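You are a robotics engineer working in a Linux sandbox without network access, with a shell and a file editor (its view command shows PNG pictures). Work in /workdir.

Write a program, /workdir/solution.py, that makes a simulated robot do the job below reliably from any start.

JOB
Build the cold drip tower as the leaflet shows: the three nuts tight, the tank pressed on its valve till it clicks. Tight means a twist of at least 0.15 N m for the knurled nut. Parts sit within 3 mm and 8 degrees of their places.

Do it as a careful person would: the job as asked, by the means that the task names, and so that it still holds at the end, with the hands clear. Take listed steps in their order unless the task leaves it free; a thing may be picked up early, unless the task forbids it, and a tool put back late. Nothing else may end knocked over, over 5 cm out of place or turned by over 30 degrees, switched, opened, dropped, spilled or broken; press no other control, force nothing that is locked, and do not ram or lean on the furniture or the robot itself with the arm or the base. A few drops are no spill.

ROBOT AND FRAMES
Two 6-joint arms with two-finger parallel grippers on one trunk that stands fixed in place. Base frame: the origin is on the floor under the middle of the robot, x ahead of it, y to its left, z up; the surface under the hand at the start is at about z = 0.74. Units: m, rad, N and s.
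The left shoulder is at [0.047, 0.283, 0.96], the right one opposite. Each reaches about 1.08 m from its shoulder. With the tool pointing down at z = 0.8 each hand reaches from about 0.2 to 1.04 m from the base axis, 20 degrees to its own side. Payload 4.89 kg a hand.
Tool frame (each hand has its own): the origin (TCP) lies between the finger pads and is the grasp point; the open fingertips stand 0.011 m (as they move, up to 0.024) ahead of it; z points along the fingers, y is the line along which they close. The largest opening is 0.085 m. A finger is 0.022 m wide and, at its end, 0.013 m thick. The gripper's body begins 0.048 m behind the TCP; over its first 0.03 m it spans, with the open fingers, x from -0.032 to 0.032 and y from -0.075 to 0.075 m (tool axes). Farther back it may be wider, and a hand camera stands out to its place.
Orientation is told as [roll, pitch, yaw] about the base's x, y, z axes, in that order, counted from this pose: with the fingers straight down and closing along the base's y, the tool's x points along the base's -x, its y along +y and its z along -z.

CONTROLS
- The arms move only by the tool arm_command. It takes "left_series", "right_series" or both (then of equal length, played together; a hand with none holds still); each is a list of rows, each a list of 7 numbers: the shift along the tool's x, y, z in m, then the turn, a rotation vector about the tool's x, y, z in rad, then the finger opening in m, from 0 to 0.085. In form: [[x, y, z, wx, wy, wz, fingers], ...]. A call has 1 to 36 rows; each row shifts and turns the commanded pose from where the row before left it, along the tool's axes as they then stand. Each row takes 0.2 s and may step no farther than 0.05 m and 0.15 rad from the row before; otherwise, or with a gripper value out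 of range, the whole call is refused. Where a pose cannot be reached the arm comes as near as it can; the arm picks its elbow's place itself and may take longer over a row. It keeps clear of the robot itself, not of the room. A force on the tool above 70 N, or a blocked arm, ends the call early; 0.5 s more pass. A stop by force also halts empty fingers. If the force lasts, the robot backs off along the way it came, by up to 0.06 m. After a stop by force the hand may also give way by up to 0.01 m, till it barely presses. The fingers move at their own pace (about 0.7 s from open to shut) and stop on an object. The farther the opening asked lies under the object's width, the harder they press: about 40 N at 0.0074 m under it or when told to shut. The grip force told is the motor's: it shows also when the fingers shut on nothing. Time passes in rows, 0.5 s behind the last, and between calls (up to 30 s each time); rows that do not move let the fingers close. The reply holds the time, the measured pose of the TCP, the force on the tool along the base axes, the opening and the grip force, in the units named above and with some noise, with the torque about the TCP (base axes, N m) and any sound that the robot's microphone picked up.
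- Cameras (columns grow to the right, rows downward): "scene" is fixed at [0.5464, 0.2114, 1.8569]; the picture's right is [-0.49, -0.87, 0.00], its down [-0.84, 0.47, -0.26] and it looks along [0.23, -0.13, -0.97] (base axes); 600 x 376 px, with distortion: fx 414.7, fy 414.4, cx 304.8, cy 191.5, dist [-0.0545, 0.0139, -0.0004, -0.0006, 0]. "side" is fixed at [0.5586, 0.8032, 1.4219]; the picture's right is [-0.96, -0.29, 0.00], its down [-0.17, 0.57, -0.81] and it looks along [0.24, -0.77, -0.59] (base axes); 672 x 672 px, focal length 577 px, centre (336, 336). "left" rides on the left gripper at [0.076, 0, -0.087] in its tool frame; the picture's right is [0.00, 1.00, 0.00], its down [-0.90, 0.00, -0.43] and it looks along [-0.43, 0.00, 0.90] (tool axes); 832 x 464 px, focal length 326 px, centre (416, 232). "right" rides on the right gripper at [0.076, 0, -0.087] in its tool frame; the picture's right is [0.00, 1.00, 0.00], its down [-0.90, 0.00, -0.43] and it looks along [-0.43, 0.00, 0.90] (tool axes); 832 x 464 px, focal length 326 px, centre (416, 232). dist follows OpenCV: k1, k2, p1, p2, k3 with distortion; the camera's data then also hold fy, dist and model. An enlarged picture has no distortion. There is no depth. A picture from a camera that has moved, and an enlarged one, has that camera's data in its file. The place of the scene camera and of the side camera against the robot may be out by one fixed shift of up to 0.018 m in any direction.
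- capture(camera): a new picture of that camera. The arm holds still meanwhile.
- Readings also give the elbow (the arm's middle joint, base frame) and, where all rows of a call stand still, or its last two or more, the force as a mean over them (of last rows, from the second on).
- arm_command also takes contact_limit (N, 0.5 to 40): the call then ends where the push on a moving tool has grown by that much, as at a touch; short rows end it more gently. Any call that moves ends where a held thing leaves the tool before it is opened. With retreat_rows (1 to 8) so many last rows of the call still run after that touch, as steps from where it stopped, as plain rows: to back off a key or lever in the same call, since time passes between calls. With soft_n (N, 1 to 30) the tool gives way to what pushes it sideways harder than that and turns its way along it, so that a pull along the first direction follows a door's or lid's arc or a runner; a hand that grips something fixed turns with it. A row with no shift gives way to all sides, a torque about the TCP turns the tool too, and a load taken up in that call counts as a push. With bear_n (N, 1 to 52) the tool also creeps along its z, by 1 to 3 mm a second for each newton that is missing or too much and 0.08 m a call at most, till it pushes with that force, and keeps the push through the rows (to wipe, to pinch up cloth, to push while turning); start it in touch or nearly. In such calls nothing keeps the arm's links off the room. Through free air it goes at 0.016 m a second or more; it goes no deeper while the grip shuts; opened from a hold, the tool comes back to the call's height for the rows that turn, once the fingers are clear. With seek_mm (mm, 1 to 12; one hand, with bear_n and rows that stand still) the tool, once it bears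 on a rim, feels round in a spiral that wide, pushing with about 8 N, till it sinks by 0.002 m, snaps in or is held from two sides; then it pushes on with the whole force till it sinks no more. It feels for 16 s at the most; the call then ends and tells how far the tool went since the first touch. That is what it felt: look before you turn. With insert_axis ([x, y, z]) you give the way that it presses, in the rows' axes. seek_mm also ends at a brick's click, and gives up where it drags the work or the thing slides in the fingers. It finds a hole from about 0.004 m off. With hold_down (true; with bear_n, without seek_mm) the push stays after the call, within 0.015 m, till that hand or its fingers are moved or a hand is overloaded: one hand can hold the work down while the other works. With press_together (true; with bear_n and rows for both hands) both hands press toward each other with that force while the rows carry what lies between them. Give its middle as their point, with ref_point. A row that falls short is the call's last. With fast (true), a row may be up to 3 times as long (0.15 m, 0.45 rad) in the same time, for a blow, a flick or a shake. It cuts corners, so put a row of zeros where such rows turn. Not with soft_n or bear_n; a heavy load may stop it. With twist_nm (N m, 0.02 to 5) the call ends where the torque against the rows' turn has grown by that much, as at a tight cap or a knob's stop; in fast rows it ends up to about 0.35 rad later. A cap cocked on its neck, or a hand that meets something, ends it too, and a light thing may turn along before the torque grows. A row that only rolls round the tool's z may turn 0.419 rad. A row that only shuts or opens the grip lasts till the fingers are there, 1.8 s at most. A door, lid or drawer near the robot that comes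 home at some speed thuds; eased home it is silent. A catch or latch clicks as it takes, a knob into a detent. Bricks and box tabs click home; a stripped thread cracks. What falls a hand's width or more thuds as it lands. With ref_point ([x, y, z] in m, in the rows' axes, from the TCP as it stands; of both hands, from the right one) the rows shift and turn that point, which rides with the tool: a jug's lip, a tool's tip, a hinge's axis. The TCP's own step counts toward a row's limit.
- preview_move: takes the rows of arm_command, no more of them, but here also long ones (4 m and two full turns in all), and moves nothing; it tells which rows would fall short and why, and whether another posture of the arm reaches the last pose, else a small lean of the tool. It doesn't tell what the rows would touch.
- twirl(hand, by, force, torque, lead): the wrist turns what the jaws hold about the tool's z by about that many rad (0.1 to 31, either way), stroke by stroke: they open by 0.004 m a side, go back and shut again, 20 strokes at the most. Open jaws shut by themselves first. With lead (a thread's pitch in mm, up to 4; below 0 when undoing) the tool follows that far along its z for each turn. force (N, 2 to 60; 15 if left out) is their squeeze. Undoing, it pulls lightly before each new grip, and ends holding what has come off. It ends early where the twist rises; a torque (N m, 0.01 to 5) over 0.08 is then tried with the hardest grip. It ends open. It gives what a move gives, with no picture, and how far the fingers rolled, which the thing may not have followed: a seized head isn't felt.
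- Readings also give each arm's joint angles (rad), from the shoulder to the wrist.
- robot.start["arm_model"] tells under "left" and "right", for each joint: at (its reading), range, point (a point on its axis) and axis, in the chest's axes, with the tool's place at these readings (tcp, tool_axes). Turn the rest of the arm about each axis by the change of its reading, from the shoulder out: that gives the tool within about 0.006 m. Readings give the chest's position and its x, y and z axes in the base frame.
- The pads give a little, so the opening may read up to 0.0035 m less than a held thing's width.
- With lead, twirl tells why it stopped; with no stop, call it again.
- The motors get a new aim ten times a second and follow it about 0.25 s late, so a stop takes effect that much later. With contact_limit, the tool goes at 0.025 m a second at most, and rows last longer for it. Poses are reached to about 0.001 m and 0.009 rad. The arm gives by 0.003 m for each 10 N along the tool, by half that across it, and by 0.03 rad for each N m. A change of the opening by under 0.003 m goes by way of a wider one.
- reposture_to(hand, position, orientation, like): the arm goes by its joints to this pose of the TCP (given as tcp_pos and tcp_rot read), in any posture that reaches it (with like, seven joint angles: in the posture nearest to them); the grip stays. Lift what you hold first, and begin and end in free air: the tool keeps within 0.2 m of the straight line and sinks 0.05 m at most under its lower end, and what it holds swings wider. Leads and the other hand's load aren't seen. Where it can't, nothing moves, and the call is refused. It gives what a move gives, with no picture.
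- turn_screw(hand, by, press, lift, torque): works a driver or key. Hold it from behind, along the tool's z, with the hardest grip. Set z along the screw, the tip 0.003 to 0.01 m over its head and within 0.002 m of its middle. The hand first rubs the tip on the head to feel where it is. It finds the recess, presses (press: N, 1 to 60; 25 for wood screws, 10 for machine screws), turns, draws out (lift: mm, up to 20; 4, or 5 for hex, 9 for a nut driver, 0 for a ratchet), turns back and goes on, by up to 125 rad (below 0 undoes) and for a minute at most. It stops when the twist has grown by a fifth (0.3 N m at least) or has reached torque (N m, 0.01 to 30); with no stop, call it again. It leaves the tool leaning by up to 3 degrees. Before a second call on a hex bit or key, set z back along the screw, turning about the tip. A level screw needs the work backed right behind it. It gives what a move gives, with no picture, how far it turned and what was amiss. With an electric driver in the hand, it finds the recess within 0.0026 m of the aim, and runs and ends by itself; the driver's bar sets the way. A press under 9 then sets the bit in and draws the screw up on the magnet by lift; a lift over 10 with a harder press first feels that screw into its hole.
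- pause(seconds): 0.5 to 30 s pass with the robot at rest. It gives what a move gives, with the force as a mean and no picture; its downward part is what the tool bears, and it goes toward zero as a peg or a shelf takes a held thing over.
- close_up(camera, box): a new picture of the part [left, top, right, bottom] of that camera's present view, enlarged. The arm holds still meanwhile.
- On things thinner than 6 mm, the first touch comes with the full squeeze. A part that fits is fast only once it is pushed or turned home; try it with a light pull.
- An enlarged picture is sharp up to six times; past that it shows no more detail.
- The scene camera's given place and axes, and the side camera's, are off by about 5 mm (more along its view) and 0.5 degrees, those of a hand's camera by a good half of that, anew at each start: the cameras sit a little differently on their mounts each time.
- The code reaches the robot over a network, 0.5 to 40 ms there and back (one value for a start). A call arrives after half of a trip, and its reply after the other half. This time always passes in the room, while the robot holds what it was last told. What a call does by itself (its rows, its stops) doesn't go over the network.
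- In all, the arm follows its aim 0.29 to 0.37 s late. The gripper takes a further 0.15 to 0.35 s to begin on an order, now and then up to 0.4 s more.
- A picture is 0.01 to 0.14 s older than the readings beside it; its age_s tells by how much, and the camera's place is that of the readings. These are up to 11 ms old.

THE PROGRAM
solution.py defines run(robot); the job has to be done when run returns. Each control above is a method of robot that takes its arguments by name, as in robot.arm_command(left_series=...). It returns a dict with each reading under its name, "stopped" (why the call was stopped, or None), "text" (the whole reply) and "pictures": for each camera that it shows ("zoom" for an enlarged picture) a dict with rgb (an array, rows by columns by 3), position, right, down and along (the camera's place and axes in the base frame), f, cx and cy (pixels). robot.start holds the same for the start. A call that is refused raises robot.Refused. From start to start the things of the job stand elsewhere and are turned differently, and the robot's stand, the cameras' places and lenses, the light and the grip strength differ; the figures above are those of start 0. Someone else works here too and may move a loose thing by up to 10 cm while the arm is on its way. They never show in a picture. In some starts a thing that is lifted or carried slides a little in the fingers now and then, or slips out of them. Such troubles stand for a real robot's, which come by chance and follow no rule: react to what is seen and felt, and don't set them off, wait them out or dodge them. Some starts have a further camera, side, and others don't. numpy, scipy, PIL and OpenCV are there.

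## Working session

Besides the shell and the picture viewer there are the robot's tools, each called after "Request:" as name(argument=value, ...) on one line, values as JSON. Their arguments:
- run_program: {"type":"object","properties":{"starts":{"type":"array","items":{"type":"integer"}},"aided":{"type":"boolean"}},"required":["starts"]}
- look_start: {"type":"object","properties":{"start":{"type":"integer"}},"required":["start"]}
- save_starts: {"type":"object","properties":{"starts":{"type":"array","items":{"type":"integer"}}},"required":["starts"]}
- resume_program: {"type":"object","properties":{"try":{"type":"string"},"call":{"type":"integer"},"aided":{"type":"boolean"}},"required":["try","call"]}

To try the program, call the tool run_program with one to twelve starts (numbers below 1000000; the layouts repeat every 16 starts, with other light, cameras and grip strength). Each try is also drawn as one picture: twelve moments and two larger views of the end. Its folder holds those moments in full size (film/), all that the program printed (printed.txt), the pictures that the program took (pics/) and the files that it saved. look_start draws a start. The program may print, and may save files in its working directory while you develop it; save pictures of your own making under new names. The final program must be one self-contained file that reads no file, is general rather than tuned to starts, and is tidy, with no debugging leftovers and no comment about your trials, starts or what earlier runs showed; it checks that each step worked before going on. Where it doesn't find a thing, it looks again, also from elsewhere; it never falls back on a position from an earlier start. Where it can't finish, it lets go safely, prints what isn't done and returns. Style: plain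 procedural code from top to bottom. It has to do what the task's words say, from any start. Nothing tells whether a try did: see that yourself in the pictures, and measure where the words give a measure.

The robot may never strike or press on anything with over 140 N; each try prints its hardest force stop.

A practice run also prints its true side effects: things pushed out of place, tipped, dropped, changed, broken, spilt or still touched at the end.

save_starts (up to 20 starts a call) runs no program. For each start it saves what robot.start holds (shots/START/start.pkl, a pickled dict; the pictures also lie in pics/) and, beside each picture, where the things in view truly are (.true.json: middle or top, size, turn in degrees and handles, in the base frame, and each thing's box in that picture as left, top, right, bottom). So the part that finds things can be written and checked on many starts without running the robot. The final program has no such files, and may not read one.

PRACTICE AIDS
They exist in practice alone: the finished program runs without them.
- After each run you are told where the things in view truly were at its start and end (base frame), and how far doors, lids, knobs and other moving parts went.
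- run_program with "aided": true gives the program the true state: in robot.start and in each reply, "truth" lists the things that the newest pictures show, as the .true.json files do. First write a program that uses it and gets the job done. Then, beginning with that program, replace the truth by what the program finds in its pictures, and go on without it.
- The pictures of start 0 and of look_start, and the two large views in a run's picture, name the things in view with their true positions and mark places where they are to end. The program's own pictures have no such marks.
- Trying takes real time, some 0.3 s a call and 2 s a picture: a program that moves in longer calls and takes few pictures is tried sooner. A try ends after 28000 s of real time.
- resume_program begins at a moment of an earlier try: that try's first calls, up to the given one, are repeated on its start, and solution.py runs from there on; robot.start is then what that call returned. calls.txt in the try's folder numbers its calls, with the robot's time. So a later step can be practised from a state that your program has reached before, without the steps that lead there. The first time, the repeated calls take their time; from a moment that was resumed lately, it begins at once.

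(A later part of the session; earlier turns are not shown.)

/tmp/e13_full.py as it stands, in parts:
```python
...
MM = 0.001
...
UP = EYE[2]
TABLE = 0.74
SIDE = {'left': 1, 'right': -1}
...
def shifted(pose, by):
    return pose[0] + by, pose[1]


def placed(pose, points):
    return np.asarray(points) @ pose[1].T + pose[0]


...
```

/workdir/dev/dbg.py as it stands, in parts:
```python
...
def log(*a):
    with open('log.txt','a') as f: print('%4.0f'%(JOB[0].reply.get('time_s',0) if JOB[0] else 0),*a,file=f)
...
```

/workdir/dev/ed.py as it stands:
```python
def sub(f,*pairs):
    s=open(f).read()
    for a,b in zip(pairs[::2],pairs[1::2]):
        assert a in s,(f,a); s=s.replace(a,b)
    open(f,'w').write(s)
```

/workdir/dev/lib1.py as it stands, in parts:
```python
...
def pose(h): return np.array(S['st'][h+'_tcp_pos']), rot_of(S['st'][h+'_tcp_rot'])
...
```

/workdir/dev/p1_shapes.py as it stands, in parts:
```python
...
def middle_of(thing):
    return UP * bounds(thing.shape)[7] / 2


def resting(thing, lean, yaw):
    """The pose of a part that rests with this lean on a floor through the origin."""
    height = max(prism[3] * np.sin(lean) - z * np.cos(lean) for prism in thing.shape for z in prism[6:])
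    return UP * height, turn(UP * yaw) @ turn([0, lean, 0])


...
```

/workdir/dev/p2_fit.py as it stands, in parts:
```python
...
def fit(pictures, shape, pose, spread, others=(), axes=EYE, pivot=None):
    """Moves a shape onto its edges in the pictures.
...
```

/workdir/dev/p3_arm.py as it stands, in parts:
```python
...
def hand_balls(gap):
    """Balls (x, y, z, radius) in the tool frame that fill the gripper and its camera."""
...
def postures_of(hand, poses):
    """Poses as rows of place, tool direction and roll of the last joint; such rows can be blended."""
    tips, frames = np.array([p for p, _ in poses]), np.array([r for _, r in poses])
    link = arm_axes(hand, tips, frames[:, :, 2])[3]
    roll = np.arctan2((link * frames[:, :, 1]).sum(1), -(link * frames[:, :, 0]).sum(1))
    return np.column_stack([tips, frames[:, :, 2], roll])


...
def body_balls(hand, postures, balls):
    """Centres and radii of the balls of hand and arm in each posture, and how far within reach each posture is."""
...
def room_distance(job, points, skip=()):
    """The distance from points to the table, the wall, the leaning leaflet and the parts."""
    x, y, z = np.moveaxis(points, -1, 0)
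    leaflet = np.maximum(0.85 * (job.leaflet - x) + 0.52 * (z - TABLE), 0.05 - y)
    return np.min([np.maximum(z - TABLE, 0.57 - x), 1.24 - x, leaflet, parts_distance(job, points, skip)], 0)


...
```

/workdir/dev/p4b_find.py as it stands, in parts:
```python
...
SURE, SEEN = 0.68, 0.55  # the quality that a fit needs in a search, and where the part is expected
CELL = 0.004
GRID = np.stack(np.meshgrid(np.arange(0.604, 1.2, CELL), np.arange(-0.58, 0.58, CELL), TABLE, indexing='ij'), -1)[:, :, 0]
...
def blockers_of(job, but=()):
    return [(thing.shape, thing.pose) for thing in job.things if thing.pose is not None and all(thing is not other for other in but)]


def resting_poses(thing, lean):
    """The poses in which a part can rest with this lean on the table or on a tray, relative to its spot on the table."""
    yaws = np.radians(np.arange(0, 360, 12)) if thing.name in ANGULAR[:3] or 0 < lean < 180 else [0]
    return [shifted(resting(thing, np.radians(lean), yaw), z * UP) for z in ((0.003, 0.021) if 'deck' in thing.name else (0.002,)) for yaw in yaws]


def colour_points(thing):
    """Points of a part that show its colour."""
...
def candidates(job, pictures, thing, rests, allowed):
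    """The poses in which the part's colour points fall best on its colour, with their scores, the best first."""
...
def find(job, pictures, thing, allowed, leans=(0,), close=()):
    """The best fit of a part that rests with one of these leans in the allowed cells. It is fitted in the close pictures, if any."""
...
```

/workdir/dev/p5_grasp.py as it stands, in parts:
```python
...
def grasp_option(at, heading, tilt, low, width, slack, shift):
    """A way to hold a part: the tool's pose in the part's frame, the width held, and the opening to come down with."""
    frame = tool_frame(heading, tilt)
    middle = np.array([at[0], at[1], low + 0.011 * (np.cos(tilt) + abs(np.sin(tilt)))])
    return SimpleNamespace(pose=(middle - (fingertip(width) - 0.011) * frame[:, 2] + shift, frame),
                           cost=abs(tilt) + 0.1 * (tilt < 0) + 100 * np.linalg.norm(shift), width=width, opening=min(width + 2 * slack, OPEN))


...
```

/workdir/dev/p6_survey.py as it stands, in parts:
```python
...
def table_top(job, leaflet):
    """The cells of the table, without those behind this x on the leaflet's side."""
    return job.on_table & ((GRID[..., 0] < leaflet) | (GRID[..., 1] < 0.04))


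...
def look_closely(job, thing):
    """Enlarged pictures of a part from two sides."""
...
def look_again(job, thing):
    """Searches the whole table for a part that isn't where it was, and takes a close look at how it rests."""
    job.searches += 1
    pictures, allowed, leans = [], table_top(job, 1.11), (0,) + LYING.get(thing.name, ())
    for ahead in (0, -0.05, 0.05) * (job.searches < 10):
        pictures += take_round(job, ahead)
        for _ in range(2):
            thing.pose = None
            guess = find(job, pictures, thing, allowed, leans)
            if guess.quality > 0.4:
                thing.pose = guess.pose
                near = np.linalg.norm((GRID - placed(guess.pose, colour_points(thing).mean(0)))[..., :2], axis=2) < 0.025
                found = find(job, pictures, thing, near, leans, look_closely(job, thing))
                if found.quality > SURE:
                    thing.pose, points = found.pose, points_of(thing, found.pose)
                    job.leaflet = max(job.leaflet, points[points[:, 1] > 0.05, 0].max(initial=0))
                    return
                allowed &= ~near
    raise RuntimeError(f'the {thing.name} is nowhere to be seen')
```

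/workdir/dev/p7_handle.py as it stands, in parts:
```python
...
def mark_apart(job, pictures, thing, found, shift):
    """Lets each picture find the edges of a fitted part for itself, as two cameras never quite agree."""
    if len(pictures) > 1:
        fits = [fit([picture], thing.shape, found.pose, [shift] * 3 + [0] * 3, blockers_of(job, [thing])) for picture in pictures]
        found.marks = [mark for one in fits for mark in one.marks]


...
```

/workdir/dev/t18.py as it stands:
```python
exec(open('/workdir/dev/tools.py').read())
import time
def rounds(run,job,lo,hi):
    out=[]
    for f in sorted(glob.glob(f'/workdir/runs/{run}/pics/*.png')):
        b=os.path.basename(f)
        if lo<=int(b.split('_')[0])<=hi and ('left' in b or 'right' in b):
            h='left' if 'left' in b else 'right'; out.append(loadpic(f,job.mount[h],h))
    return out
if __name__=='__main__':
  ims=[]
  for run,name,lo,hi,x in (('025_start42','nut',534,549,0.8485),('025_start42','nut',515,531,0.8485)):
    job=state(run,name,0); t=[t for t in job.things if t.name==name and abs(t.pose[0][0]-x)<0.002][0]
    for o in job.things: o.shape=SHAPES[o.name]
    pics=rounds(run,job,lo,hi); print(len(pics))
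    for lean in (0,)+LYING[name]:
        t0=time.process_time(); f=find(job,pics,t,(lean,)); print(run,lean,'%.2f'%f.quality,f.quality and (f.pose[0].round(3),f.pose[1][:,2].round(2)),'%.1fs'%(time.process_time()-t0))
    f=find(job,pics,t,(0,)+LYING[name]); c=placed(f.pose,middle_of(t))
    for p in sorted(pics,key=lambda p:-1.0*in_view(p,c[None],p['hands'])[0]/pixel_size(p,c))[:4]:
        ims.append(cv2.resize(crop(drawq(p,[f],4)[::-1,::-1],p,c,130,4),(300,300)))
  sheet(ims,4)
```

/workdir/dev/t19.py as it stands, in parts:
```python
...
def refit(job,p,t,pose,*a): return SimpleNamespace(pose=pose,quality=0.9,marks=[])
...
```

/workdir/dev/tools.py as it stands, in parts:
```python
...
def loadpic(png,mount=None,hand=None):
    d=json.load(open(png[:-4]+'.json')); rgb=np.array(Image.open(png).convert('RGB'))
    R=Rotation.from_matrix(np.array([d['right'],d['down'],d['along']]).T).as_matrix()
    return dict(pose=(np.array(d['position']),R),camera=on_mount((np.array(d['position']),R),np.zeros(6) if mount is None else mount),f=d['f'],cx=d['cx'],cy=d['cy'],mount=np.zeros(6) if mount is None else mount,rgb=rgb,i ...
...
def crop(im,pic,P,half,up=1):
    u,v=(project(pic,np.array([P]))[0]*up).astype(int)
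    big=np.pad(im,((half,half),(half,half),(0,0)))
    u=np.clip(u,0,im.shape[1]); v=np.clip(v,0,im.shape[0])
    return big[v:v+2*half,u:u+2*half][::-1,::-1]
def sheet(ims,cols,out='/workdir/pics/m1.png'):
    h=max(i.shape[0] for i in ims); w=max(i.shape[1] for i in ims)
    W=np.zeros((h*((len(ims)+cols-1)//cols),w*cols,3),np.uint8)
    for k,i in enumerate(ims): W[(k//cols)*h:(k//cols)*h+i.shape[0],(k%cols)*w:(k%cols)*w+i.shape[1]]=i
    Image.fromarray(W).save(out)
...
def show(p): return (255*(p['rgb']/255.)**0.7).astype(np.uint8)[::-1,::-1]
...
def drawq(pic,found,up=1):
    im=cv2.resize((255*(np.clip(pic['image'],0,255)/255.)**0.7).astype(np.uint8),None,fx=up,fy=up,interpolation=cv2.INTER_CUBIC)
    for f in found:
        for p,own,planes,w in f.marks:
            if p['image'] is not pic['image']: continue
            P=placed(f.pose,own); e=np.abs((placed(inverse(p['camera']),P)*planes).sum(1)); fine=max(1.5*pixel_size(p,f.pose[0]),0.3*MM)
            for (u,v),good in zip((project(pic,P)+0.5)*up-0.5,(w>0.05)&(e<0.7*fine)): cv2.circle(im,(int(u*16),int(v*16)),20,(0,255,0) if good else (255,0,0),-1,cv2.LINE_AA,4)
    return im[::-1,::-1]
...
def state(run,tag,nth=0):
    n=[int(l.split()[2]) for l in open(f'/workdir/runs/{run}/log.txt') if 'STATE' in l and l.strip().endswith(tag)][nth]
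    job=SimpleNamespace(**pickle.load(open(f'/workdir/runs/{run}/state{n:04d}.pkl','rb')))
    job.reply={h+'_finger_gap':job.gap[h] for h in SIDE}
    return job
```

```bash
cd /workdir && cat > dev/t20.py <<'EOF'
exec(open('/workdir/dev/t18.py').read().split("if __name__")[0])
run='027_start164'
job=state(run,'carafe',0); t=[t for t in job.things if t.name=='carafe'][0]
pics=rounds(run,job,54,73); print(len(pics))
c=np.array([0.827,-0.453,0.778])
t.pose=None
f=find(job,pics,t,table_top(job,1.11),(0,90)); print(f.quality,f.pose[0],f.pose[1][:,2])
for sc,p in candidates(job,pics,t,resting_poses(t,0),table_top(job,1.11)): print('%.2f'%sc,p[0].round(3))
i,j=int((c[0]-0.604)/CELL),int((c[1]+0.58)/CELL); print('on table',job.on_table[i,j], GRID[job.on_table][:,1].min())
ims=[]
for p in pics[4:]:
    ims.append(cv2.resize(crop(cv2.resize(show(p)[::-1,::-1].copy(),None,fx=2,fy=2),p,c,150,2),(300,300)))
for n in ('050','076','079'):
    ims.append(cv2.resize(show(loadpic(f'/workdir/runs/{run}/pics/{n}_zoom.png')),(300,168)))
m=np.zeros((300,300,3),np.uint8); m[:149,:290]=job.on_table[::-1,::-1,None][:149,:290]*255; ims.append(m)
sheet(ims,4)
print([(o.name,o.pose[0].round(3)) for o in job.things if o.pose is not None and o.pose[0][1]<-0.3])
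EOF
python3 dev/t20.py
```

```text
8
0.8870779976717112 [ 0.82761469 -0.4532514   0.74040095] [-0.01934746  0.00694302  0.99978871]
0.13 [ 0.828 -0.452  0.742]
0.12 [ 0.784 -0.42   0.742]
0.09 [ 0.772 -0.46   0.742]
on table True -0.5359999999999999
[('lid', array([ 0.757, -0.434,  0.739])), ('sieve', array([ 0.676, -0.302,  0.746]))]
```

View /workdir/pics/m1.png

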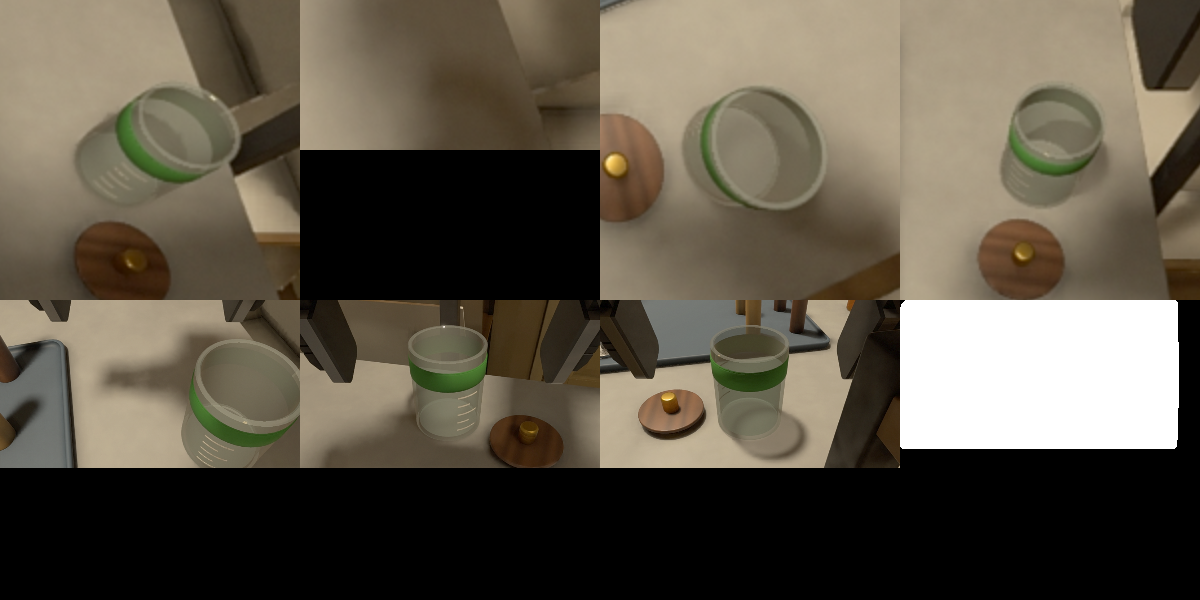

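```bash
cd /workdir && cat >> dev/t20.py <<'EOF'
close=[loadpic(f'/workdir/runs/{run}/pics/{n}_zoom.png',job.mount['right'],'right') for n in ('076','079')]
t.pose=f.pose
near = np.linalg.norm((GRID - placed(f.pose, colour_points(t).mean(0)))[..., :2], axis=2) < 0.025
g=find(job,pics,t,near,(0,90),close); print(g.quality,g.pose[0],g.pose[1][:,2])
h=refit(job,close,t,f.pose,2*MM,0.02,0); print(h.quality,h.pose[0])
sheet([drawq(p,[h]) for p in close],1)
EOF
python3 dev/t20.py; cat dev/p2_fit.py dev/p1_shapes.py
```

```text
8
0.8870779976717112 [ 0.82761469 -0.4532514   0.74040095] [-0.01934746  0.00694302  0.99978871]
0.13 [ 0.828 -0.452  0.742]
0.12 [ 0.784 -0.42   0.742]
0.09 [ 0.772 -0.46   0.742]
on table True -0.5359999999999999
[('lid', array([ 0.757, -0.434,  0.739])), ('sieve', array([ 0.676, -0.302,  0.746]))]
0.5195729537366548 [ 0.82691972 -0.45269078  0.73972808] [ 0.00150914 -0.00451239  0.99998868]
0.5338078291814946 [ 0.82711254 -0.45278531  0.73973809]
# ---------------------------------------------------------------- fitting a shape to the edges in pictures

PROFILE = np.linspace(-1, 1, 61)


def on_mount(pose, error):
    """A camera's pose, corrected for how it sits on its mount."""
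    return chain(pose, (error[:3], turn(error[3:])))


def project(picture, points):
    local = placed(inverse(picture['camera']), points)
    pixels = local[..., :2] / np.maximum(local[..., 2:], 1e-3) * picture['f'] + [picture['cx'] - 0.5, picture['cy'] - 0.5]
    return pixels.astype(np.float32)


def in_view(picture, points, blockers):
    height, width = picture['image'].shape[:2]
    pixels = project(picture, points)
    seen = ((pixels > 4) & (pixels < [width - 5, height - 5])).all(1)
    for shape, pose in blockers:
        if seen.any():
            seen[seen] = ~hidden(points[seen], picture['camera'][0], shape, pose)
    return seen


def sample(image, pixels):
    return cv2.remap(image, pixels[..., 0], pixels[..., 1], cv2.INTER_LINEAR, borderMode=cv2.BORDER_REPLICATE)


def visible_edges(picture, shape, pose, others):
    """The shape's edge points that this picture shows, with their tangents, in the shape's frame."""
    eye = picture['camera'][0]
    points, tangents = model_edges(shape, placed(inverse(pose), eye))
    seen = in_view(picture, placed(pose, points), [(shape, pose)] + list(others) + picture['hands'])
    seen &= np.linalg.norm(np.cross(unit(placed(pose, points) - eye), tangents @ pose[1].T), axis=1) > 0.2
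    return points[seen], tangents[seen]


def edge_profiles(picture, edges, pose, span):
    """For each edge point: its place, its normal across the view, and the edge strength along that normal."""
    points, tangents = placed(pose, edges[0]), edges[1] @ pose[1].T
    rays = points - picture['camera'][0]
    normals = unit(np.cross(rays, tangents))
    pixel = np.linalg.norm(rays, axis=1).mean() / picture['f']
    centre = project(picture, points)
    across = (project(picture, points + normals * MM) - centre)[:, None] / MM
    along = unit(project(picture, points + tangents * MM) - centre)[:, None]
    line = centre[:, None] + across * (PROFILE * span).astype(np.float32)[:, None]
    half = across * np.float32(max(0.8 * pixel, span / 40))
    stride = np.float32(np.clip(0.5 * MM / pixel, 0.8, 2))
    one, two = (sum(sample(picture['image'], line + sign * half + along * (k * stride)) for k in (-1, 0, 1)) / 3 + 10
                for sign in (1, -1))
    change = (one - two) / ndimage.uniform_filter1d(one + two, 1 + 2 * int(200 * pixel / span), axis=1)
    grey = change.mean(2)
    strength = np.sqrt(grey ** 2 + 4 * ((change - grey[..., None]) ** 2).sum(2))
    return points, normals, strength / (strength + 0.06)


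def edge_offsets(strength, span, width):
    """The offset of the best edge near each model point, and how much it counts."""
    peak = (strength[:, 1:-1] >= strength[:, :-2]) & (strength[:, 1:-1] > strength[:, 2:])
    worth = peak * np.maximum(strength[:, 1:-1] - 0.2, 0) * np.exp(-0.5 * (PROFILE[1:-1] * span / width) ** 2)
    best, rows = worth.argmax(1) + 1, np.arange(len(strength))
    before, at, after = (strength[rows, best + k] for k in (-1, 0, 1))
    part = np.clip(0.5 * (before - after) / np.minimum(before - 2 * at + after, -1e-6), -1, 1)
    return (PROFILE[best] + part * (PROFILE[1] - PROFILE[0])) * span, worth.max(1)


def pixel_size(picture, point):
    return np.linalg.norm(point - picture['camera'][0]) / picture['f']


def fit(pictures, shape, pose, spread, others=(), axes=EYE, pivot=None):
    """Moves a shape onto its edges in the pictures.

    spread gives how far it may be off: three shifts and three turns along the given axes, the turns about the pivot.
    The result holds the pose, the share of the edge points that found an edge (quality), and the edges found (marks).
    """
    random = np.random.default_rng(0)
    pivot = pose[0] if pivot is None else pivot
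    spread = np.asarray(spread, float)
    basis = (np.kron(np.eye(2), axes) * spread)[:, spread > 0]
    state = np.zeros(basis.shape[1])

    def moved():
        step = basis @ state
        return pivot + step[:3] + turn(step[3:]) @ (pose[0] - pivot), turn(step[3:]) @ pose[1]

    def measure(span):
        parts = [edge_profiles(picture, edges, moved(), span) for picture, edges in views]
        points, normals, strength = (np.concatenate(column) for column in zip(*parts))
        return points, normals, np.hstack([normals, np.cross(points - pivot - basis[:3] @ state, normals)]) @ basis, strength

    def find_views():
        found = [(picture, visible_edges(picture, shape, moved(), others)) for picture in pictures]
        return [view for view in found if len(view[1][0]) > 8]

    views = find_views()
    if not views:
        return SimpleNamespace(pose=pose, quality=0.0, marks=[])
    fine = max(1.5 * np.mean([pixel_size(picture, pose[0]) for picture, _ in views]), 0.3 * MM)
    doubt, scale = np.percentile(np.linalg.norm(measure(fine)[2], axis=1), 90), 1.0
    while doubt * scale > 0.7 * fine:
        span = 2.5 * doubt * scale + 2 * fine
        _, _, slopes, strength = measure(span)
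        strength = strength - ndimage.uniform_filter1d(strength, 21, axis=1)
        rows = np.arange(0, len(slopes), 1 + len(slopes) // 500)[:, None]
        slopes = (slopes[rows[:, 0]] * 30 / span).astype(np.float32)
        trials = random.normal(size=(500 * min(len(state) - 1, 3) + 300, len(state))) * scale
        trials[0] = 0
        for blur in (2.5, 1.8, 1.2, 0.8):
            smooth = ndimage.gaussian_filter1d(strength, blur, axis=1)
            index = np.clip((slopes @ trials.T.astype(np.float32) + 30.5).astype(np.int32), 0, 60)
            score = smooth[rows, index].mean(0) - 0.002 * ((state + trials) ** 2).sum(1)
            elite = trials[np.argsort(-score)[:20]]
            trials = np.vstack([elite, np.repeat(elite, 15, 0) + random.normal(size=(300, len(state))) * scale * blur / 10])
        state = state + elite[0]
        scale *= 0.35
    views = find_views() or views
    for width in (1.5 * fine, fine, 0.7 * fine, 0.7 * fine):
        points, normals, slopes, strength = measure(3 * fine)
        offsets, weights = edge_offsets(strength, 3 * fine, width)
        weighted = slopes.T * weights / fine ** 2
        state = state + np.linalg.solve(weighted @ slopes + np.eye(len(state)), weighted @ offsets - state)
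    marks, first = [], 0
    for picture, (own_points, tangents) in views:
        part, camera = slice(first, first + len(tangents)), inverse(picture['camera'])
        planes = unit(np.cross(placed(camera, points[part] + normals[part] * offsets[part, None]), tangents @ (camera[1] @ moved()[1]).T))
        marks.append((picture, own_points, planes, weights[part]))
        first += len(tangents)
    return SimpleNamespace(pose=moved(), quality=((weights > 0.05) & (np.abs(offsets) < 0.7 * fine)).mean(), marks=marks)


def adjust(fits, spreads, mount_spread):
    """Makes the fits of several things agree in all pictures, by small moves of the things and of both cameras' mounts.

    The fits get their new poses. Returns each mount's correction.
    """
    spread = np.concatenate([mount_spread, mount_spread] + list(spreads)) + 1e-7
    state = np.zeros(len(spread))
    for loose in (30, 10, 4, 2, 1, 1):
        matrix, vector = np.diag(spread ** -2.0), -state / spread ** 2
        for k, found in enumerate(fits):
            step = state[12 + 6 * k:18 + 6 * k]
            for picture, own_points, planes, weights in found.marks:
                first = 6 * (picture['hand'] == 'right')
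                camera = on_mount(picture['camera'], state[first:first + 6])
                arms = own_points @ (turn(step[3:]) @ found.pose[1]).T
                local, normals = placed(inverse(camera), arms + found.pose[0] + step[:3]), planes @ camera[1].T
                slopes = np.hstack([-planes, -np.cross(local, planes), normals, np.cross(arms, normals)])
                errors, pixel = (local * planes).sum(1), pixel_size(picture, found.pose[0])
                trust = weights / (1 + (errors / (loose * pixel)) ** 2) / (1 + weights.sum() / 30) / (pixel ** 2 / 4 + (0.15 * MM) ** 2)
                index = np.r_[first:first + 6, 12 + 6 * k:18 + 6 * k]
                matrix[np.ix_(index, index)] += slopes.T * trust @ slopes
                vector[index] -= slopes.T @ (trust * errors)
        state += np.linalg.solve(matrix, vector)
    for found, step in zip(fits, state[12:].reshape(-1, 6)):
        found.pose = found.pose[0] + step[:3], turn(step[3:]) @ found.pose[1]
    return {'left': state[:6], 'right': state[6:12]}


# ---------------------------------------------------------------- the parts, as stacks of prisms (sizes in mm)

SOLID, HOLE = 0, 1


def slab(half_x, half_y, corner, z0, z1, at=(0, 0), kind=SOLID):
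    return (kind,) + tuple(v * MM for v in (at[0], at[1], half_x, half_y, corner, z0, z1))


def disc(radius, z0, z1, at=(0, 0), kind=SOLID):
    return slab(radius, radius, radius, z0, z1, at, kind)


POSTS = [(0, 56.1), (-52.2, -20), (52.2, -20)]
SHAPES = {
    'base': [slab(75, 67.5, 14, 2, 20, (0, 15.5)), disc(35.1, 20, 26.2), disc(30.9, 20, 26.2, kind=HOLE)]
    + [slab(4.9, 4.9, 0.3, 20, 32.6, at) for at in POSTS] + [slab(3.5, 3.5, 0.3, 34, 34, at) for at in POSTS],
    'carafe': [disc(29, 0, 76), disc(29.1, 52, 68), disc(26, 4, 76, kind=HOLE)],
    'dark leg': [disc(10, 0, 100), slab(5, 5, 0.3, 100, 122.6), slab(3.7, 3.7, 0.3, 124, 124)],
    'dark deck': [slab(69, 56, 11, 0, 10, (0, 17.1)), disc(23.55, 0, 10, kind=HOLE)]
    + [slab(5.5, 5.5, 0.2, 0, 10, at, HOLE) for at in POSTS],
    'cup': [disc(22.9, 0.5, 66), disc(28, 24.3, 29.3), disc(20.2, 4, 66, kind=HOLE)],
    'sieve': [disc(18.8, 0, 3.1), disc(2, 3.1, 41.7), disc(6, 41.7, 53.5)],
    'plate': [disc(18.8, 0, 5.6), disc(24.6, 5.6, 8.4), disc(6.9, 8.4, 22.2)],
    'pale leg': [disc(10, 0, 85), disc(2.9, 85, 105.5), disc(2, 107, 107)],
    'pale deck': [slab(69, 56, 11, 0, 10, (0, 17.1)), disc(8.3, 0, 10, kind=HOLE)]
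    + [disc(3.8, 0, 10, at, HOLE) for at in POSTS],
    'nut': [disc(8.3, 0, 5.8), disc(12, 5.8, 16), disc(3.6, 16, 16, kind=HOLE)],
    'valve': [disc(2, 0, 0), disc(7.7, 5, 20.4), disc(15.9, 20.4, 31.8), disc(6.9, 31.8, 41.4)],
    'tank': [disc(19, 0, 14), disc(29, 14, 78.5), disc(26, 17, 78.5, kind=HOLE)],
    'lid': [disc(24, 0, 5.8), disc(29.7, 5.8, 8.7), disc(6.9, 8.7, 22.5)],
}
ANGULAR = ('base', 'dark deck', 'pale deck', 'dark leg')


def prism_distance(prism, points):
    """Signed distance from points to one prism, in the frame of its part."""
    _, x, y, half_x, half_y, corner, z0, z1 = prism
    dx = np.abs(points[..., 0] - x) - (half_x - corner)
    dy = np.abs(points[..., 1] - y) - (half_y - corner)
    side = np.hypot(np.maximum(dx, 0), np.maximum(dy, 0)) + np.minimum(np.maximum(dx, dy), 0) - corner
    end = np.maximum(z0 - points[..., 2], points[..., 2] - z1)
    return np.hypot(np.maximum(side, 0), np.maximum(end, 0)) + np.minimum(np.maximum(side, end), 0)


def perimeter(prism):
    _, x, y, half_x, half_y, corner, _, _ = prism
    angle = (np.arange(97) + 0.5) * np.pi / 48
    way = np.stack([np.cos(angle), np.sin(angle)], 1)
    return np.sign(way) * [half_x - corner, half_y - corner] + corner * way + [x, y]


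def outline(prism):
    """Evenly spaced points round a prism, and the tangents there."""
    line = perimeter(prism)
    along = np.concatenate([[0], np.cumsum(np.linalg.norm(np.diff(line, axis=0), axis=1))])
    count = int(along[-1] / np.clip(along[-1] / 60, 1.5 * MM, 4 * MM))
    at = (np.arange(count) + 0.5) * along[-1] / count
    ahead, behind = (np.stack([np.interp(at + step, along, line[:, k]) for k in (0, 1)], 1) for step in (0.3 * MM, -0.3 * MM))
    return (ahead + behind) / 2, unit(ahead - behind)


def model_edges(shape, eye):
    """Points and tangents on the rims of a shape and on its side outlines as seen from the eye."""
    points, tangents = [], []
    for prism in shape:
        kind, x, y, _, _, _, z0, z1 = prism
        rim, way = outline(prism)
        for z in {z0, z1}:
            points.append(np.column_stack([rim, np.full(len(rim), z)]))
            tangents.append(np.column_stack([way, np.zeros(len(rim))]))
        if kind != HOLE and z1 - z0 > 3 * MM and prism_distance(prism, np.array([eye[0], eye[1], z0 + MM])) > 5 * MM:
            line = perimeter(prism)
            bearing = wrap(np.arctan2(line[:, 1] - eye[1], line[:, 0] - eye[0]) - np.arctan2(y - eye[1], x - eye[0]))
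            heights = np.arange(z0 + MM, z1 - 0.5 * MM, np.clip((z1 - z0) / 12, MM, 3 * MM))
            for corner in line[[bearing.argmin(), bearing.argmax()]]:
                points.append(np.column_stack([np.tile(corner, (len(heights), 1)), heights]))
                tangents.append(np.tile(UP, (len(heights), 1)))
    return np.vstack(points), np.vstack(tangents)


def bounds(shape):
    """A box round a shape."""
    return (SOLID, 0, 0, max(abs(p[1]) + p[3] for p in shape), max(abs(p[2]) + p[4] for p in shape), 0,
            min(p[6] for p in shape), max(p[7] for p in shape))


def middle_of(thing):
    return UP * bounds(thing.shape)[7] / 2


def resting(thing, lean, yaw):
    """The pose of a part that rests with this lean on a floor through the origin."""
    height = max(prism[3] * np.sin(lean) - z * np.cos(lean) for prism in thing.shape for z in prism[6:])
    return UP * height, turn(UP * yaw) @ turn([0, lean, 0])


def box_crossing(prism, points, rays):
    """At what shares of their lengths the rays from the points enter and leave the box round a prism."""
    _, x, y, half_x, half_y, _, z0, z1 = prism
    ends = (np.array([[[x - half_x, y - half_y, z0]], [[x + half_x, y + half_y, z1]]]) - points) / (rays + 1e-12)
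    return np.maximum(ends.min(0).max(1), 0.003), np.minimum(ends.max(0).min(1), 1)


def hidden(points, eye, shape, pose):
    """Which of the points the shape hides from the eye."""
    points, eye = placed(inverse(pose), points), placed(inverse(pose), eye)
    rays, result = eye - points, np.zeros(len(points), bool)
    if np.less(*box_crossing(bounds(shape), points, rays)).any():
        for k, prism in enumerate(shape):
            enter, leave = box_crossing(prism, points, rays)
            through = (enter < leave) & ~result
            if prism[0] == SOLID and through.any():
                samples = points[through, None] + rays[through, None] * np.linspace(enter[through], leave[through], 12).T[..., None]
                inside = prism_distance(prism, samples) < -0.1 * MM
                for hole in shape[k:]:
                    if hole[0] == HOLE:
                        inside &= prism_distance(hole, samples) > 0.1 * MM
                result[through] = inside.any(1)
    return result
```

View /workdir/pics/m1.png

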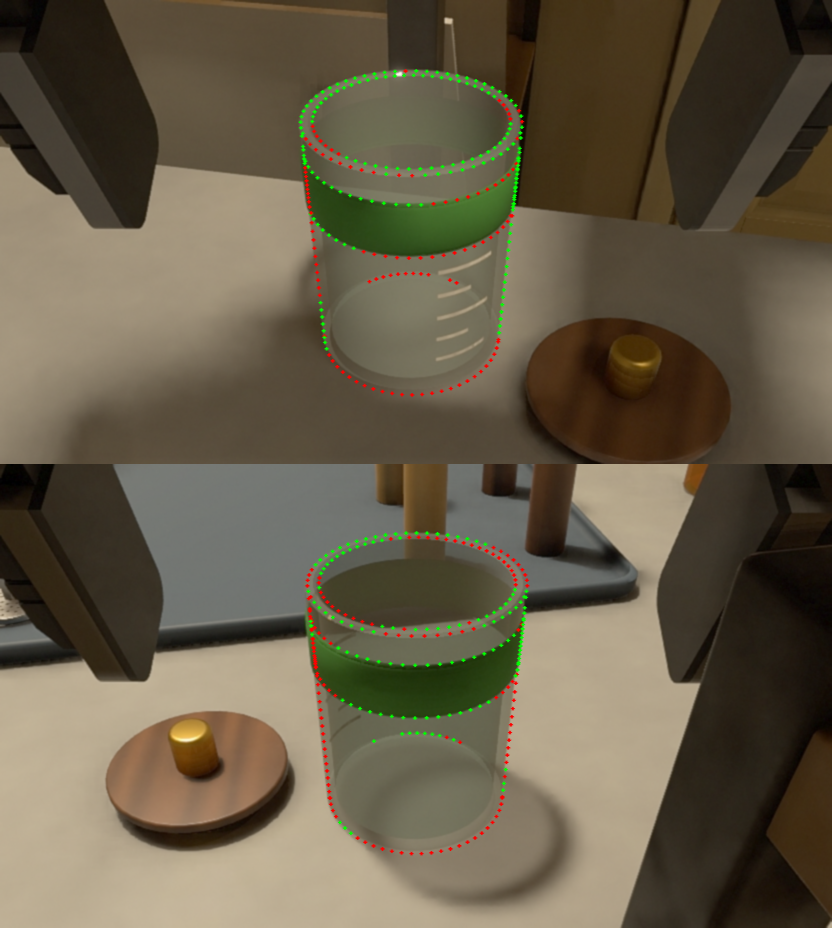

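```bash
cd /workdir && cat > dev/t21.py <<'EOF'
exec(open('/workdir/dev/tools.py').read())
run='027_start163'
ims=[show(loadpic(f'/workdir/runs/{run}/pics/{n}.png')) for n in ('563_zoom','565_zoom','548_left','550_left')]
sheet([cv2.resize(i,(624,348)) for i in ims],2)
EOF
python3 dev/t21.py; ls runs/027_start163/film; tail -32 runs/027_start163/calls.txt | head -12
```

```text
00_0s.png
01_24s.png
02_89s.png
03_113s.png
04_147s.png
05_208s.png
06_262s.png
07_366s.png
08_460s.png
09_568s.png
10_786s.png
11_861s.png
486 799.0 s close_up
487 800.2 s arm_command
488 802.7 s arm_command
489 803.7 s arm_command
490 805.2 s arm_command
491 806.4 s arm_command
492 809.1 s arm_command
493 812.5 s arm_command
494 815.7 s arm_command
495 817.5 s arm_command
496 817.5 s capture
497 820.8 s arm_command
```

View /workdir/pics/m1.png

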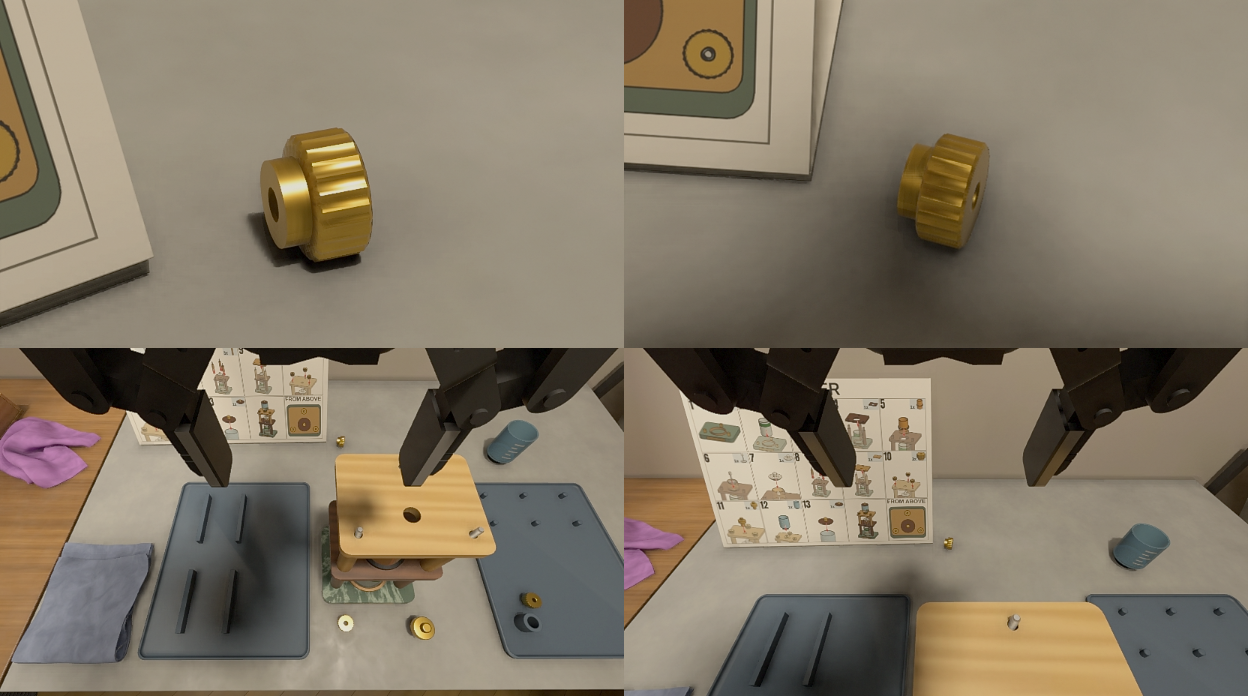

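```bash
cd /workdir && cat > dev/t22.py <<'EOF'
exec(open('/workdir/dev/tools.py').read())
run='027_start163'
job=state(run,'nut',1)
t=[t for t in job.things if t.name=='nut' and t.pose[0][0]>1][0]
t.pose=resting(t,np.pi/2,np.radians(-98.7)); t.pose=(np.array([1.0708,0.1042,0.752]),t.pose[1]); c=placed(t.pose,middle_of(t)); print(c)
for leaf in (1.083,1.3):
  job.leaflet=leaf
  for hand in SIDE:
    print(hand,leaf)
    for tilt in (30,38,45,50,57,63,70):
        row=[]
        for h in range(-60,61,10):
            o=grasp_option(c,np.radians(h),np.radians(tilt),TABLE+0.003,0.016,0.006,0)
            P=postures_of(hand,[o.pose,shifted(o.pose,UP*0.045)])
            cen,rad,sp=body_balls(hand,P,hand_balls(0.03))
            room=(room_distance(job,cen,[t])-rad)
            row.append('%4.0f/%3.0f'%(sp.min()*1000,room[:,rad>0.008].min()*1000))
        print(tilt,' '.join(row))
EOF
python3 dev/t22.py; grep -l "left the tool" runs/*/log.txt; grep -B3 -A1 "left the tool" runs/*/log.txt | cut -c1-190
```

```text
[1.06958991 0.09629205 0.752     ]
left 1.083
30  -53/ -3  -40/  5  -31/  6  -26/-13  -24/-33  -25/-52  -30/-56  -39/-53  -50/-48  -65/-43  -81/-34 -100/-27 -121/-22
38  -36/ -2  -22/  7  -12/ 17   -5/ -2   -3/-23   -5/-40  -12/-39  -22/-45  -36/-55  -53/-43  -72/-54  -94/-44 -118/-41
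45  -26/ -2  -11/  8    0/ 16    7/  5   10/-19    7/-45   -1/-48  -12/-54  -28/-54  -46/-54  -68/-46  -91/-63 -118/-59
50  -22/ -3   -6/  4    6/  4   13/  4   15/-17   13/-46    4/-50   -8/-55  -25/-50  -45/-56  -67/-59  -91/-49 -118/-66
57  -21/-13   -5/-13    8/-13   16/-13   19/-13   16/-42    7/-46   -8/-63  -26/-61  -47/-55  -70/-56  -94/-71 -121/-54
63  -25/-28   -9/-28    5/-28   14/-28   17/-30   14/-46    4/-47  -11/-67  -31/-49  -54/-54  -77/-68  -99/-66 -124/-73
70  -37/-48  -20/-58   -4/-62    6/-65   10/-66    7/-66   -4/-66  -21/-66  -43/-63  -68/-64  -92/-64 -112/-66 -131/-66
right 1.083
30 -216/-34 -193/-27 -173/-34 -154/-36 -137/-42 -123/-50 -112/-53 -104/-55  -99/-50  -98/-37 -100/-19 -106/  1 -115/ -3
38 -217/-55 -190/-43 -166/-52 -144/-53 -125/-49 -109/-50  -95/-47  -85/-39  -79/-40  -78/-32  -80/-11  -87/ 10  -97/  3
45 -218/-57 -189/-59 -163/-66 -139/-52 -118/-54 -100/-53  -85/-54  -74/-48  -67/-49  -65/-28  -67/ -5  -75/ 14  -86/  7
50 -221/-68 -189/-64 -162/-50 -138/-63 -117/-56  -97/-49  -81/-56  -69/-50  -61/-51  -59/-25  -61/  1  -69/  4  -81/  4
57 -224/-63 -191/-59 -165/-70 -141/-56 -118/-55  -98/-61  -79/-65  -66/-47  -57/-45  -55/-18  -58/-13  -67/-13  -80/-13
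63 -228/-51 -195/-74 -170/-67 -148/-68 -125/-56 -102/-57  -83/-67  -68/-49  -58/-49  -56/-30  -60/-28  -69/-28  -83/-28
70 -232/-66 -201/-74 -183/-72 -162/-53 -137/-60 -113/-66  -91/-65  -75/-66  -65/-66  -62/-66  -67/-65  -78/-62  -94/-58
left 1.3
30  -53/ 36  -40/ 24  -31/  6  -26/-13  -24/-33  -25/-52  -30/-56  -39/-53  -50/-48  -65/-43  -81/-34 -100/-27 -121/-22
38  -36/ 33  -22/ 33  -12/ 20   -5/ -2   -3/-23   -5/-40  -12/-39  -22/-45  -36/-55  -53/-43  -72/-54  -94/-44 -118/-41
45  -26/ 16  -11/ 16    0/ 16    7/  5   10/-19    7/-45   -1/-48  -12/-54  -28/-54  -46/-54  -68/-46  -91/-63 -118/-59
50  -22/  4   -6/  4    6/  4   13/  4   15/-17   13/-46    4/-50   -8/-55  -25/-50  -45/-56  -67/-59  -91/-49 -118/-66
57  -21/-13   -5/-13    8/-13   16/-13   19/-13   16/-42    7/-46   -8/-63  -26/-61  -47/-55  -70/-56  -94/-71 -121/-54
63  -25/-28   -9/-28    5/-28   14/-28   17/-30   14/-46    4/-47  -11/-67  -31/-49  -54/-54  -77/-68  -99/-66 -124/-73
70  -37/-48  -20/-58   -4/-62    6/-65   10/-66    7/-66   -4/-66  -21/-66  -43/-63  -68/-64  -92/-64 -112/-66 -131/-66
right 1.3
30 -216/-34 -193/-27 -173/-34 -154/-36 -137/-42 -123/-50 -112/-53 -104/-55  -99/-50  -98/-37 -100/-19 -106/  1 -115/ 20
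38 -217/-55 -190/-43 -166/-52 -144/-53 -125/-49 -109/-50  -95/-47  -85/-39  -79/-40  -78/-32  -80/-11  -87/ 11  -97/ 30
45 -218/-57 -189/-59 -163/-66 -139/-52 -118/-54 -100/-53  -85/-54  -74/-48  -67/-49  -65/-28  -67/ -5  -75/ 16  -86/ 16
50 -221/-68 -189/-64 -162/-50 -138/-63 -117/-56  -97/-49  -81/-56  -69/-50  -61/-51  -59/-25  -61/  1  -69/  4  -81/  4
57 -224/-63 -191/-59 -165/-70 -141/-56 -118/-55  -98/-61  -79/-65  -66/-47  -57/-45  -55/-18  -58/-13  -67/-13  -80/-13
63 -228/-51 -195/-74 -170/-67 -148/-68 -125/-56 -102/-57  -83/-67  -68/-49  -58/-49  -56/-30  -60/-28  -69/-28  -83/-28
70 -232/-66 -201/-74 -183/-72 -162/-53 -137/-60 -113/-66  -91/-65  -75/-66  -65/-66  -62/-66  -67/-65  -78/-62  -94/-58
runs/019_start0/log.txt
runs/022_start23/log.txt
runs/025_start42/log.txt
runs/027_start163/log.txt
runs/019_start0/log.txt-   truth tower base [0.834, 0.031, 0.757] -79.0 0 [0.74, 0.774]
runs/019_start0/log.txt-  at [-0.1  0.7 -0.1]
runs/019_start0/log.txt-grip l t 16.6 [0.819, 0.0277, 0.778] err [-0.6 -1.1  1.6] F [-1.9, -2.1, 2.5] T [-0.02, 0.02, 0.22] gap 0.0674 33.0 []
runs/019_start0/log.txt:over False l t 20.7 [0.7713, 0.075, 0.7899] err [0. 0. 0.] F [0.2, -0.2, 0.1] T [0.02, 0.0, 0.01] gap 0.0594 0.1 ['stopped in row 8 (left hand): the held thing left t
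--
runs/022_start23/log.txt- 799   => True nut [724.1 307.7 743.5] y-0.1 l1.5 seat [0.1 -0.3 -1.5]
runs/022_start23/log.txt- 799 == MOVE nut [724.1 307.7 743.5] y-0.1 l1.5 to [792.8 56.3 962.8] y89.9 l0.0
runs/022_start23/log.txt- 810   pick True left tilt 0 n88 n92 gap 0.0136 0.0 d [-0.2 0.1 0.5]
runs/022_start23/log.txt: 812     ! left ['stopped in row 1 (left hand): the held thing left the tool; the commanded pose is now the measured one']
runs/022_start23/log.txt: 812     ! travel failed left [792.8 56.3 1019.1] stopped in row 1 (left hand): the held thing left the tool; the commanded pose is now the measured one
runs/022_start23/log.txt- 841   look_again nut n89 [724.3 308.5 744.0] y-0.0 l1.7
--
runs/022_start23/log.txt- 960 == MOVE nut [793.1 56.2 981.4] y-15.2 l0.0 to [724.0 308.0 745.0] y-15.2 l0.0
runs/022_start23/log.txt- 971     ! left ['heard: thud']
runs/022_start23/log.txt- 971   meas59 True H87 moved [3.7 0.1 -1.4] seat moved [0.0 0.0 0.0] off [5.9 -1.6 11.8] y0.0 l15.5 TRUE[-2.9 -0.4 -3.8] y156 l21
runs/022_start23/log.txt: 973     ! left ['stopped in row 8 (left hand): the held thing left the tool; the commanded pose is now the measured one']
runs/022_start23/log.txt: 973     ! travel failed left [727.3 308.1 790.3] stopped in row 8 (left hand): the held thing left the tool; the commanded pose is now the measured one
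runs/022_start23/log.txt-1003   look_again nut n91 [730.6 306.8 743.8] y-0.0 l2.2
--
runs/025_start42/log.txt- 499   pick True right tilt 0  gap 0.0116 36.0
runs/025_start42/log.txt- 507   meas25 True H88 d81 c81 moved [-0.1 -0.0 0.7] seat moved [0.6 -0.2 -0.2] off [-1.4 -0.9 77.4] y0.0 l0.3 TRUE[-0.1 -0.1 -1.2] y64 l1
runs/025_start42/log.txt- 513   meas26 True H88 d81 c77 moved [-0.3 -0.1 -0.2] seat moved [-0.3 -0.1 0.5] off [-0.5 0.0 64.2] y0.0 l0.4 TRUE[0.3 0.0 -1.4] y64 l1
runs/025_start42/log.txt: 527     ! right ['stopped in row 7 (right hand): the held thing left the tool; the commanded pose is now the measured one']
runs/025_start42/log.txt- 527   lower [0.4 0.8 14.7] from [-0.1 -0.3 63.9] F [0.8, 0.8, 0.4] stop
--
runs/025_start42/log.txt- 796   hover False  d [0.0 0.0 0.0] l2.8 
runs/025_start42/log.txt- 825   hover True n76 n82 d [-0.2 -0.0 -0.6] l1.8 
runs/025_start42/log.txt- 837   pick True left tilt 30  gap 0.0223 30.7
runs/025_start42/log.txt: 845     ! left ['stopped in row 10 (left hand): the held thing left the tool; the commanded pose is now the measured one']
runs/025_start42/log.txt: 845     ! travel failed left [774.0 -24.3 1023.6] stopped in row 10 (left hand): the held thing left the tool; the commanded pose is now the measured one
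runs/025_start42/log.txt- 952 END cpu 132
--
runs/027_start163/log.txt- 790 == MOVE nut [1019.7 11.8 740.3] y-0.2 l3.7 to [828.3 69.3 972.0] y89.1 l0.0
runs/027_start163/log.txt- 799   hover True n90 n94 d [-0.5 -0.9 -1.6] l0.2 
runs/027_start163/log.txt- 809   pick True right tilt 38 w24  gap 0.0226 29.6
runs/027_start163/log.txt: 812     ! right ['heard: thud', 'stopped in row 11 (right hand): the held thing left the tool; the commanded pose is now the measured one']
runs/027_start163/log.txt: 812     ! travel failed right [821.3 65.5 1022.7] stopped in row 11 (right hand): the held thing left the tool; the commanded pose is now the measured one
runs/027_start163/log.txt- 855   look_again nut n95 n86 [1070.8 104.2 751.0] y81.3 l90.5
```

```bash
cd /workdir && python3 - <<'EOF'
import glob,re
for f in sorted(glob.glob('runs/02[2-9]*/log.txt')):
    name=None; n=0; out=[]; nuts=0
    for l in open(f):
        if '== MOVE' in l: name=l.split('MOVE')[1].split('[')[0].strip()
        if ' pick True' in l: n+=1; nuts+=name=='nut'; pk=l.strip()[:60]
        m=re.search(r'meas\d+ \w+ H(\d+).*? moved \[(.*?)\].*? l([\d.]+)',l)
        if m:
            v=[float(x) for x in m.group(2).split()]
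            if max(map(abs,v))>2.7 or float(m.group(3))>3.5: out.append('   %s | %s | H%s %s l%s'%(name,pk,m.group(1),v,m.group(3)))
    print(f,n,nuts); print('\n'.join(out[:6]))
EOF
grep -A3 "MOVE nut" runs/027_start16[0125]/log.txt | grep "pick" | cut -c1-100; sed -n '1,400p' runs/025_start42/log.txt | grep -B3 -A3 " 837 " | cut -c1-170
```

```text
runs/022_start22/log.txt 9 0

runs/022_start23/log.txt 18 5
   base | 73   pick True left tilt 0 b84 b84 gap 0.0703 45.0 d [-0.8 0 | H86 [-2.6, 0.4, 0.3] l6.5
   pale leg | 591   pick True right tilt 0 p96 p97 gap 0.0196 43.0 d [-0.9 | H95 [-0.1, 0.1, -8.5] l0.3
   nut | 862   pick True left tilt 0 n79 n87 gap 0.0225 44.1 d [-1.7  | H87 [3.7, 0.1, -1.4] l15.5
   nut | 1050   pick True left tilt 0 n71 n79 gap 0.0227 36.2 d [-0.3 | H87 [-0.5, 0.6, 0.4] l3.6
runs/022_start27/log.txt 14 1
   base | 79   pick True left tilt 0 b84 b85 gap 0.07 30.4 d [0.0 -0.4 | H85 [-0.8, 1.1, -0.2] l4.2
runs/023_start27/log.txt 0 0

runs/024_start27/log.txt 1 1

runs/025_start128/log.txt 8 1

runs/025_start35/log.txt 0 0

runs/025_start36/log.txt 8 0
   base | 78   pick True left tilt 0  gap 0.07 36.6 | H89 [-2.2, 0.3, 0.6] l5.5
runs/025_start38/log.txt 8 0

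runs/025_start42/log.txt 16 1

runs/025_start45/log.txt 19 4
   nut | 1412   pick True left tilt 0  gap 0.0235 38.7 | H80 [-0.5, -0.5, 1.9] l4.0
runs/026_start27/log.txt 0 0

runs/027_start160/log.txt 20 4
   base | 108   pick True left tilt 0 w70  gap 0.0676 21.8 | H88 [-1.2, 1.8, -0.3] l4.5
runs/027_start161/log.txt 19 3
   base | 76   pick True left tilt 0 w70  gap 0.0702 21.8 | H89 [-2.9, -3.2, -0.4] l8.8
   nut | 704   pick True left tilt 27 w24  gap 0.0223 18.7 | H88 [-2.4, -0.1, 2.7] l3.9
runs/027_start162/log.txt 20 3
   base | 105   pick True left tilt 0 w70  gap 0.0699 23.4 | H91 [-1.1, 2.1, 0.6] l5.2
runs/027_start163/log.txt 15 2
   pale leg | 718   pick True right tilt 0 w20  gap 0.0197 32.4 | H97 [0.4, -0.3, -5.3] l0.1
runs/027_start164/log.txt 1 0

runs/027_start165/log.txt 19 3

runs/027_start160/log.txt-  75   pick True left tilt 0 w24  gap 0.0236 21.9
runs/027_start160/log.txt- 695   pick True left tilt 15 w24  gap 0.0233 21.5
runs/027_start160/log.txt- 938   pick True left tilt 15 w24  gap 0.0236 21.4
runs/027_start160/log.txt-1179   pick True left tilt 0 w24  gap 0.0222 19.0
runs/027_start161/log.txt- 964   pick True left tilt 0 w24  gap 0.0232 21.1
runs/027_start161/log.txt-1203   pick True left tilt 12 w24  gap 0.024 22.1
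runs/027_start162/log.txt- 770   pick True right tilt 28 w24  gap 0.0223 22.0
runs/027_start162/log.txt-1022   pick True left tilt 15 w24  gap 0.022 19.8
runs/027_start162/log.txt-1262   pick True right tilt 15 w24  gap 0.0234 23.3
runs/027_start165/log.txt- 678   pick True right tilt 28 w24  gap 0.0226 26.7
runs/027_start165/log.txt- 923   pick True right tilt 38 w24  gap 0.0237 30.4
runs/027_start165/log.txt-1180   pick True left tilt 0 w24  gap 0.023 29.6
 796     ! travel failed left [848.6 27.4 816.9] None
 796   hover False  d [0.0 0.0 0.0] l2.8 
 825   hover True n76 n82 d [-0.2 -0.0 -0.6] l1.8 
 837   pick True left tilt 30  gap 0.0223 30.7
 845     ! left ['stopped in row 10 (left hand): the held thing left the tool; the commanded pose is now the measured one']
 845     ! travel failed left [774.0 -24.3 1023.6] stopped in row 10 (left hand): the held thing left the tool; the commanded pose is now the measured one
 952 END cpu 132
```

```bash
cd /workdir && mkdir -p bak2 && cp dev/p[0-8]*_*.py bak2/ && cat dev/ed.py && python3 - <<'EOF'
exec(open('/workdir/dev/ed.py').read())
sub('dev/p7_handle.py','''    """Lets each picture find the edges of a fitted part for itself, as two cameras never quite agree."""
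    if len(pictures) > 1:
        fits = [fit([picture], thing.shape, found.pose, [shift] * 3 + [0] * 3, blockers_of(job, [thing])) for picture in pictures]
        found.marks = [mark for one in fits for mark in one.marks]
''','''    """Lets each picture find the edges of a fitted part for itself, as two views never quite agree."""
    if len(pictures) > 1 and found.quality:
        fits = [fit([picture], thing.shape, found.pose, [shift] * 3 + [0] * 3, blockers_of(job, [thing])) for picture in pictures]
        found.marks = [mark for one in fits for mark in one.marks]
        found.quality = np.average([one.quality for one in fits], weights=[1 + sum(len(mark[1]) for mark in one.marks) for one in fits])
''')
sub('dev/p6_survey.py','''                found = find(job, pictures, thing, near, leans, look_closely(job, thing))
                if found.quality > SURE:
''','''                close = look_closely(job, thing)
                found = find(job, pictures, thing, near, leans, close)
                mark_apart(job, close, thing, found, 0.7 * MM)
                if found.quality > (SEEN if guess.quality > 0.8 else SURE):
''')
EOF
cat >> dev/t20.py <<'EOF'
mark_apart(job,close,t,g,0.7*MM); print(g.quality)
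EOF
python3 dev/t20.py | tail -1
```

```text
def sub(f,*pairs):
    s=open(f).read()
    for a,b in zip(pairs[::2],pairs[1::2]):
        assert a in s,(f,a); s=s.replace(a,b)
    open(f,'w').write(s)
0.7366548042704627
```

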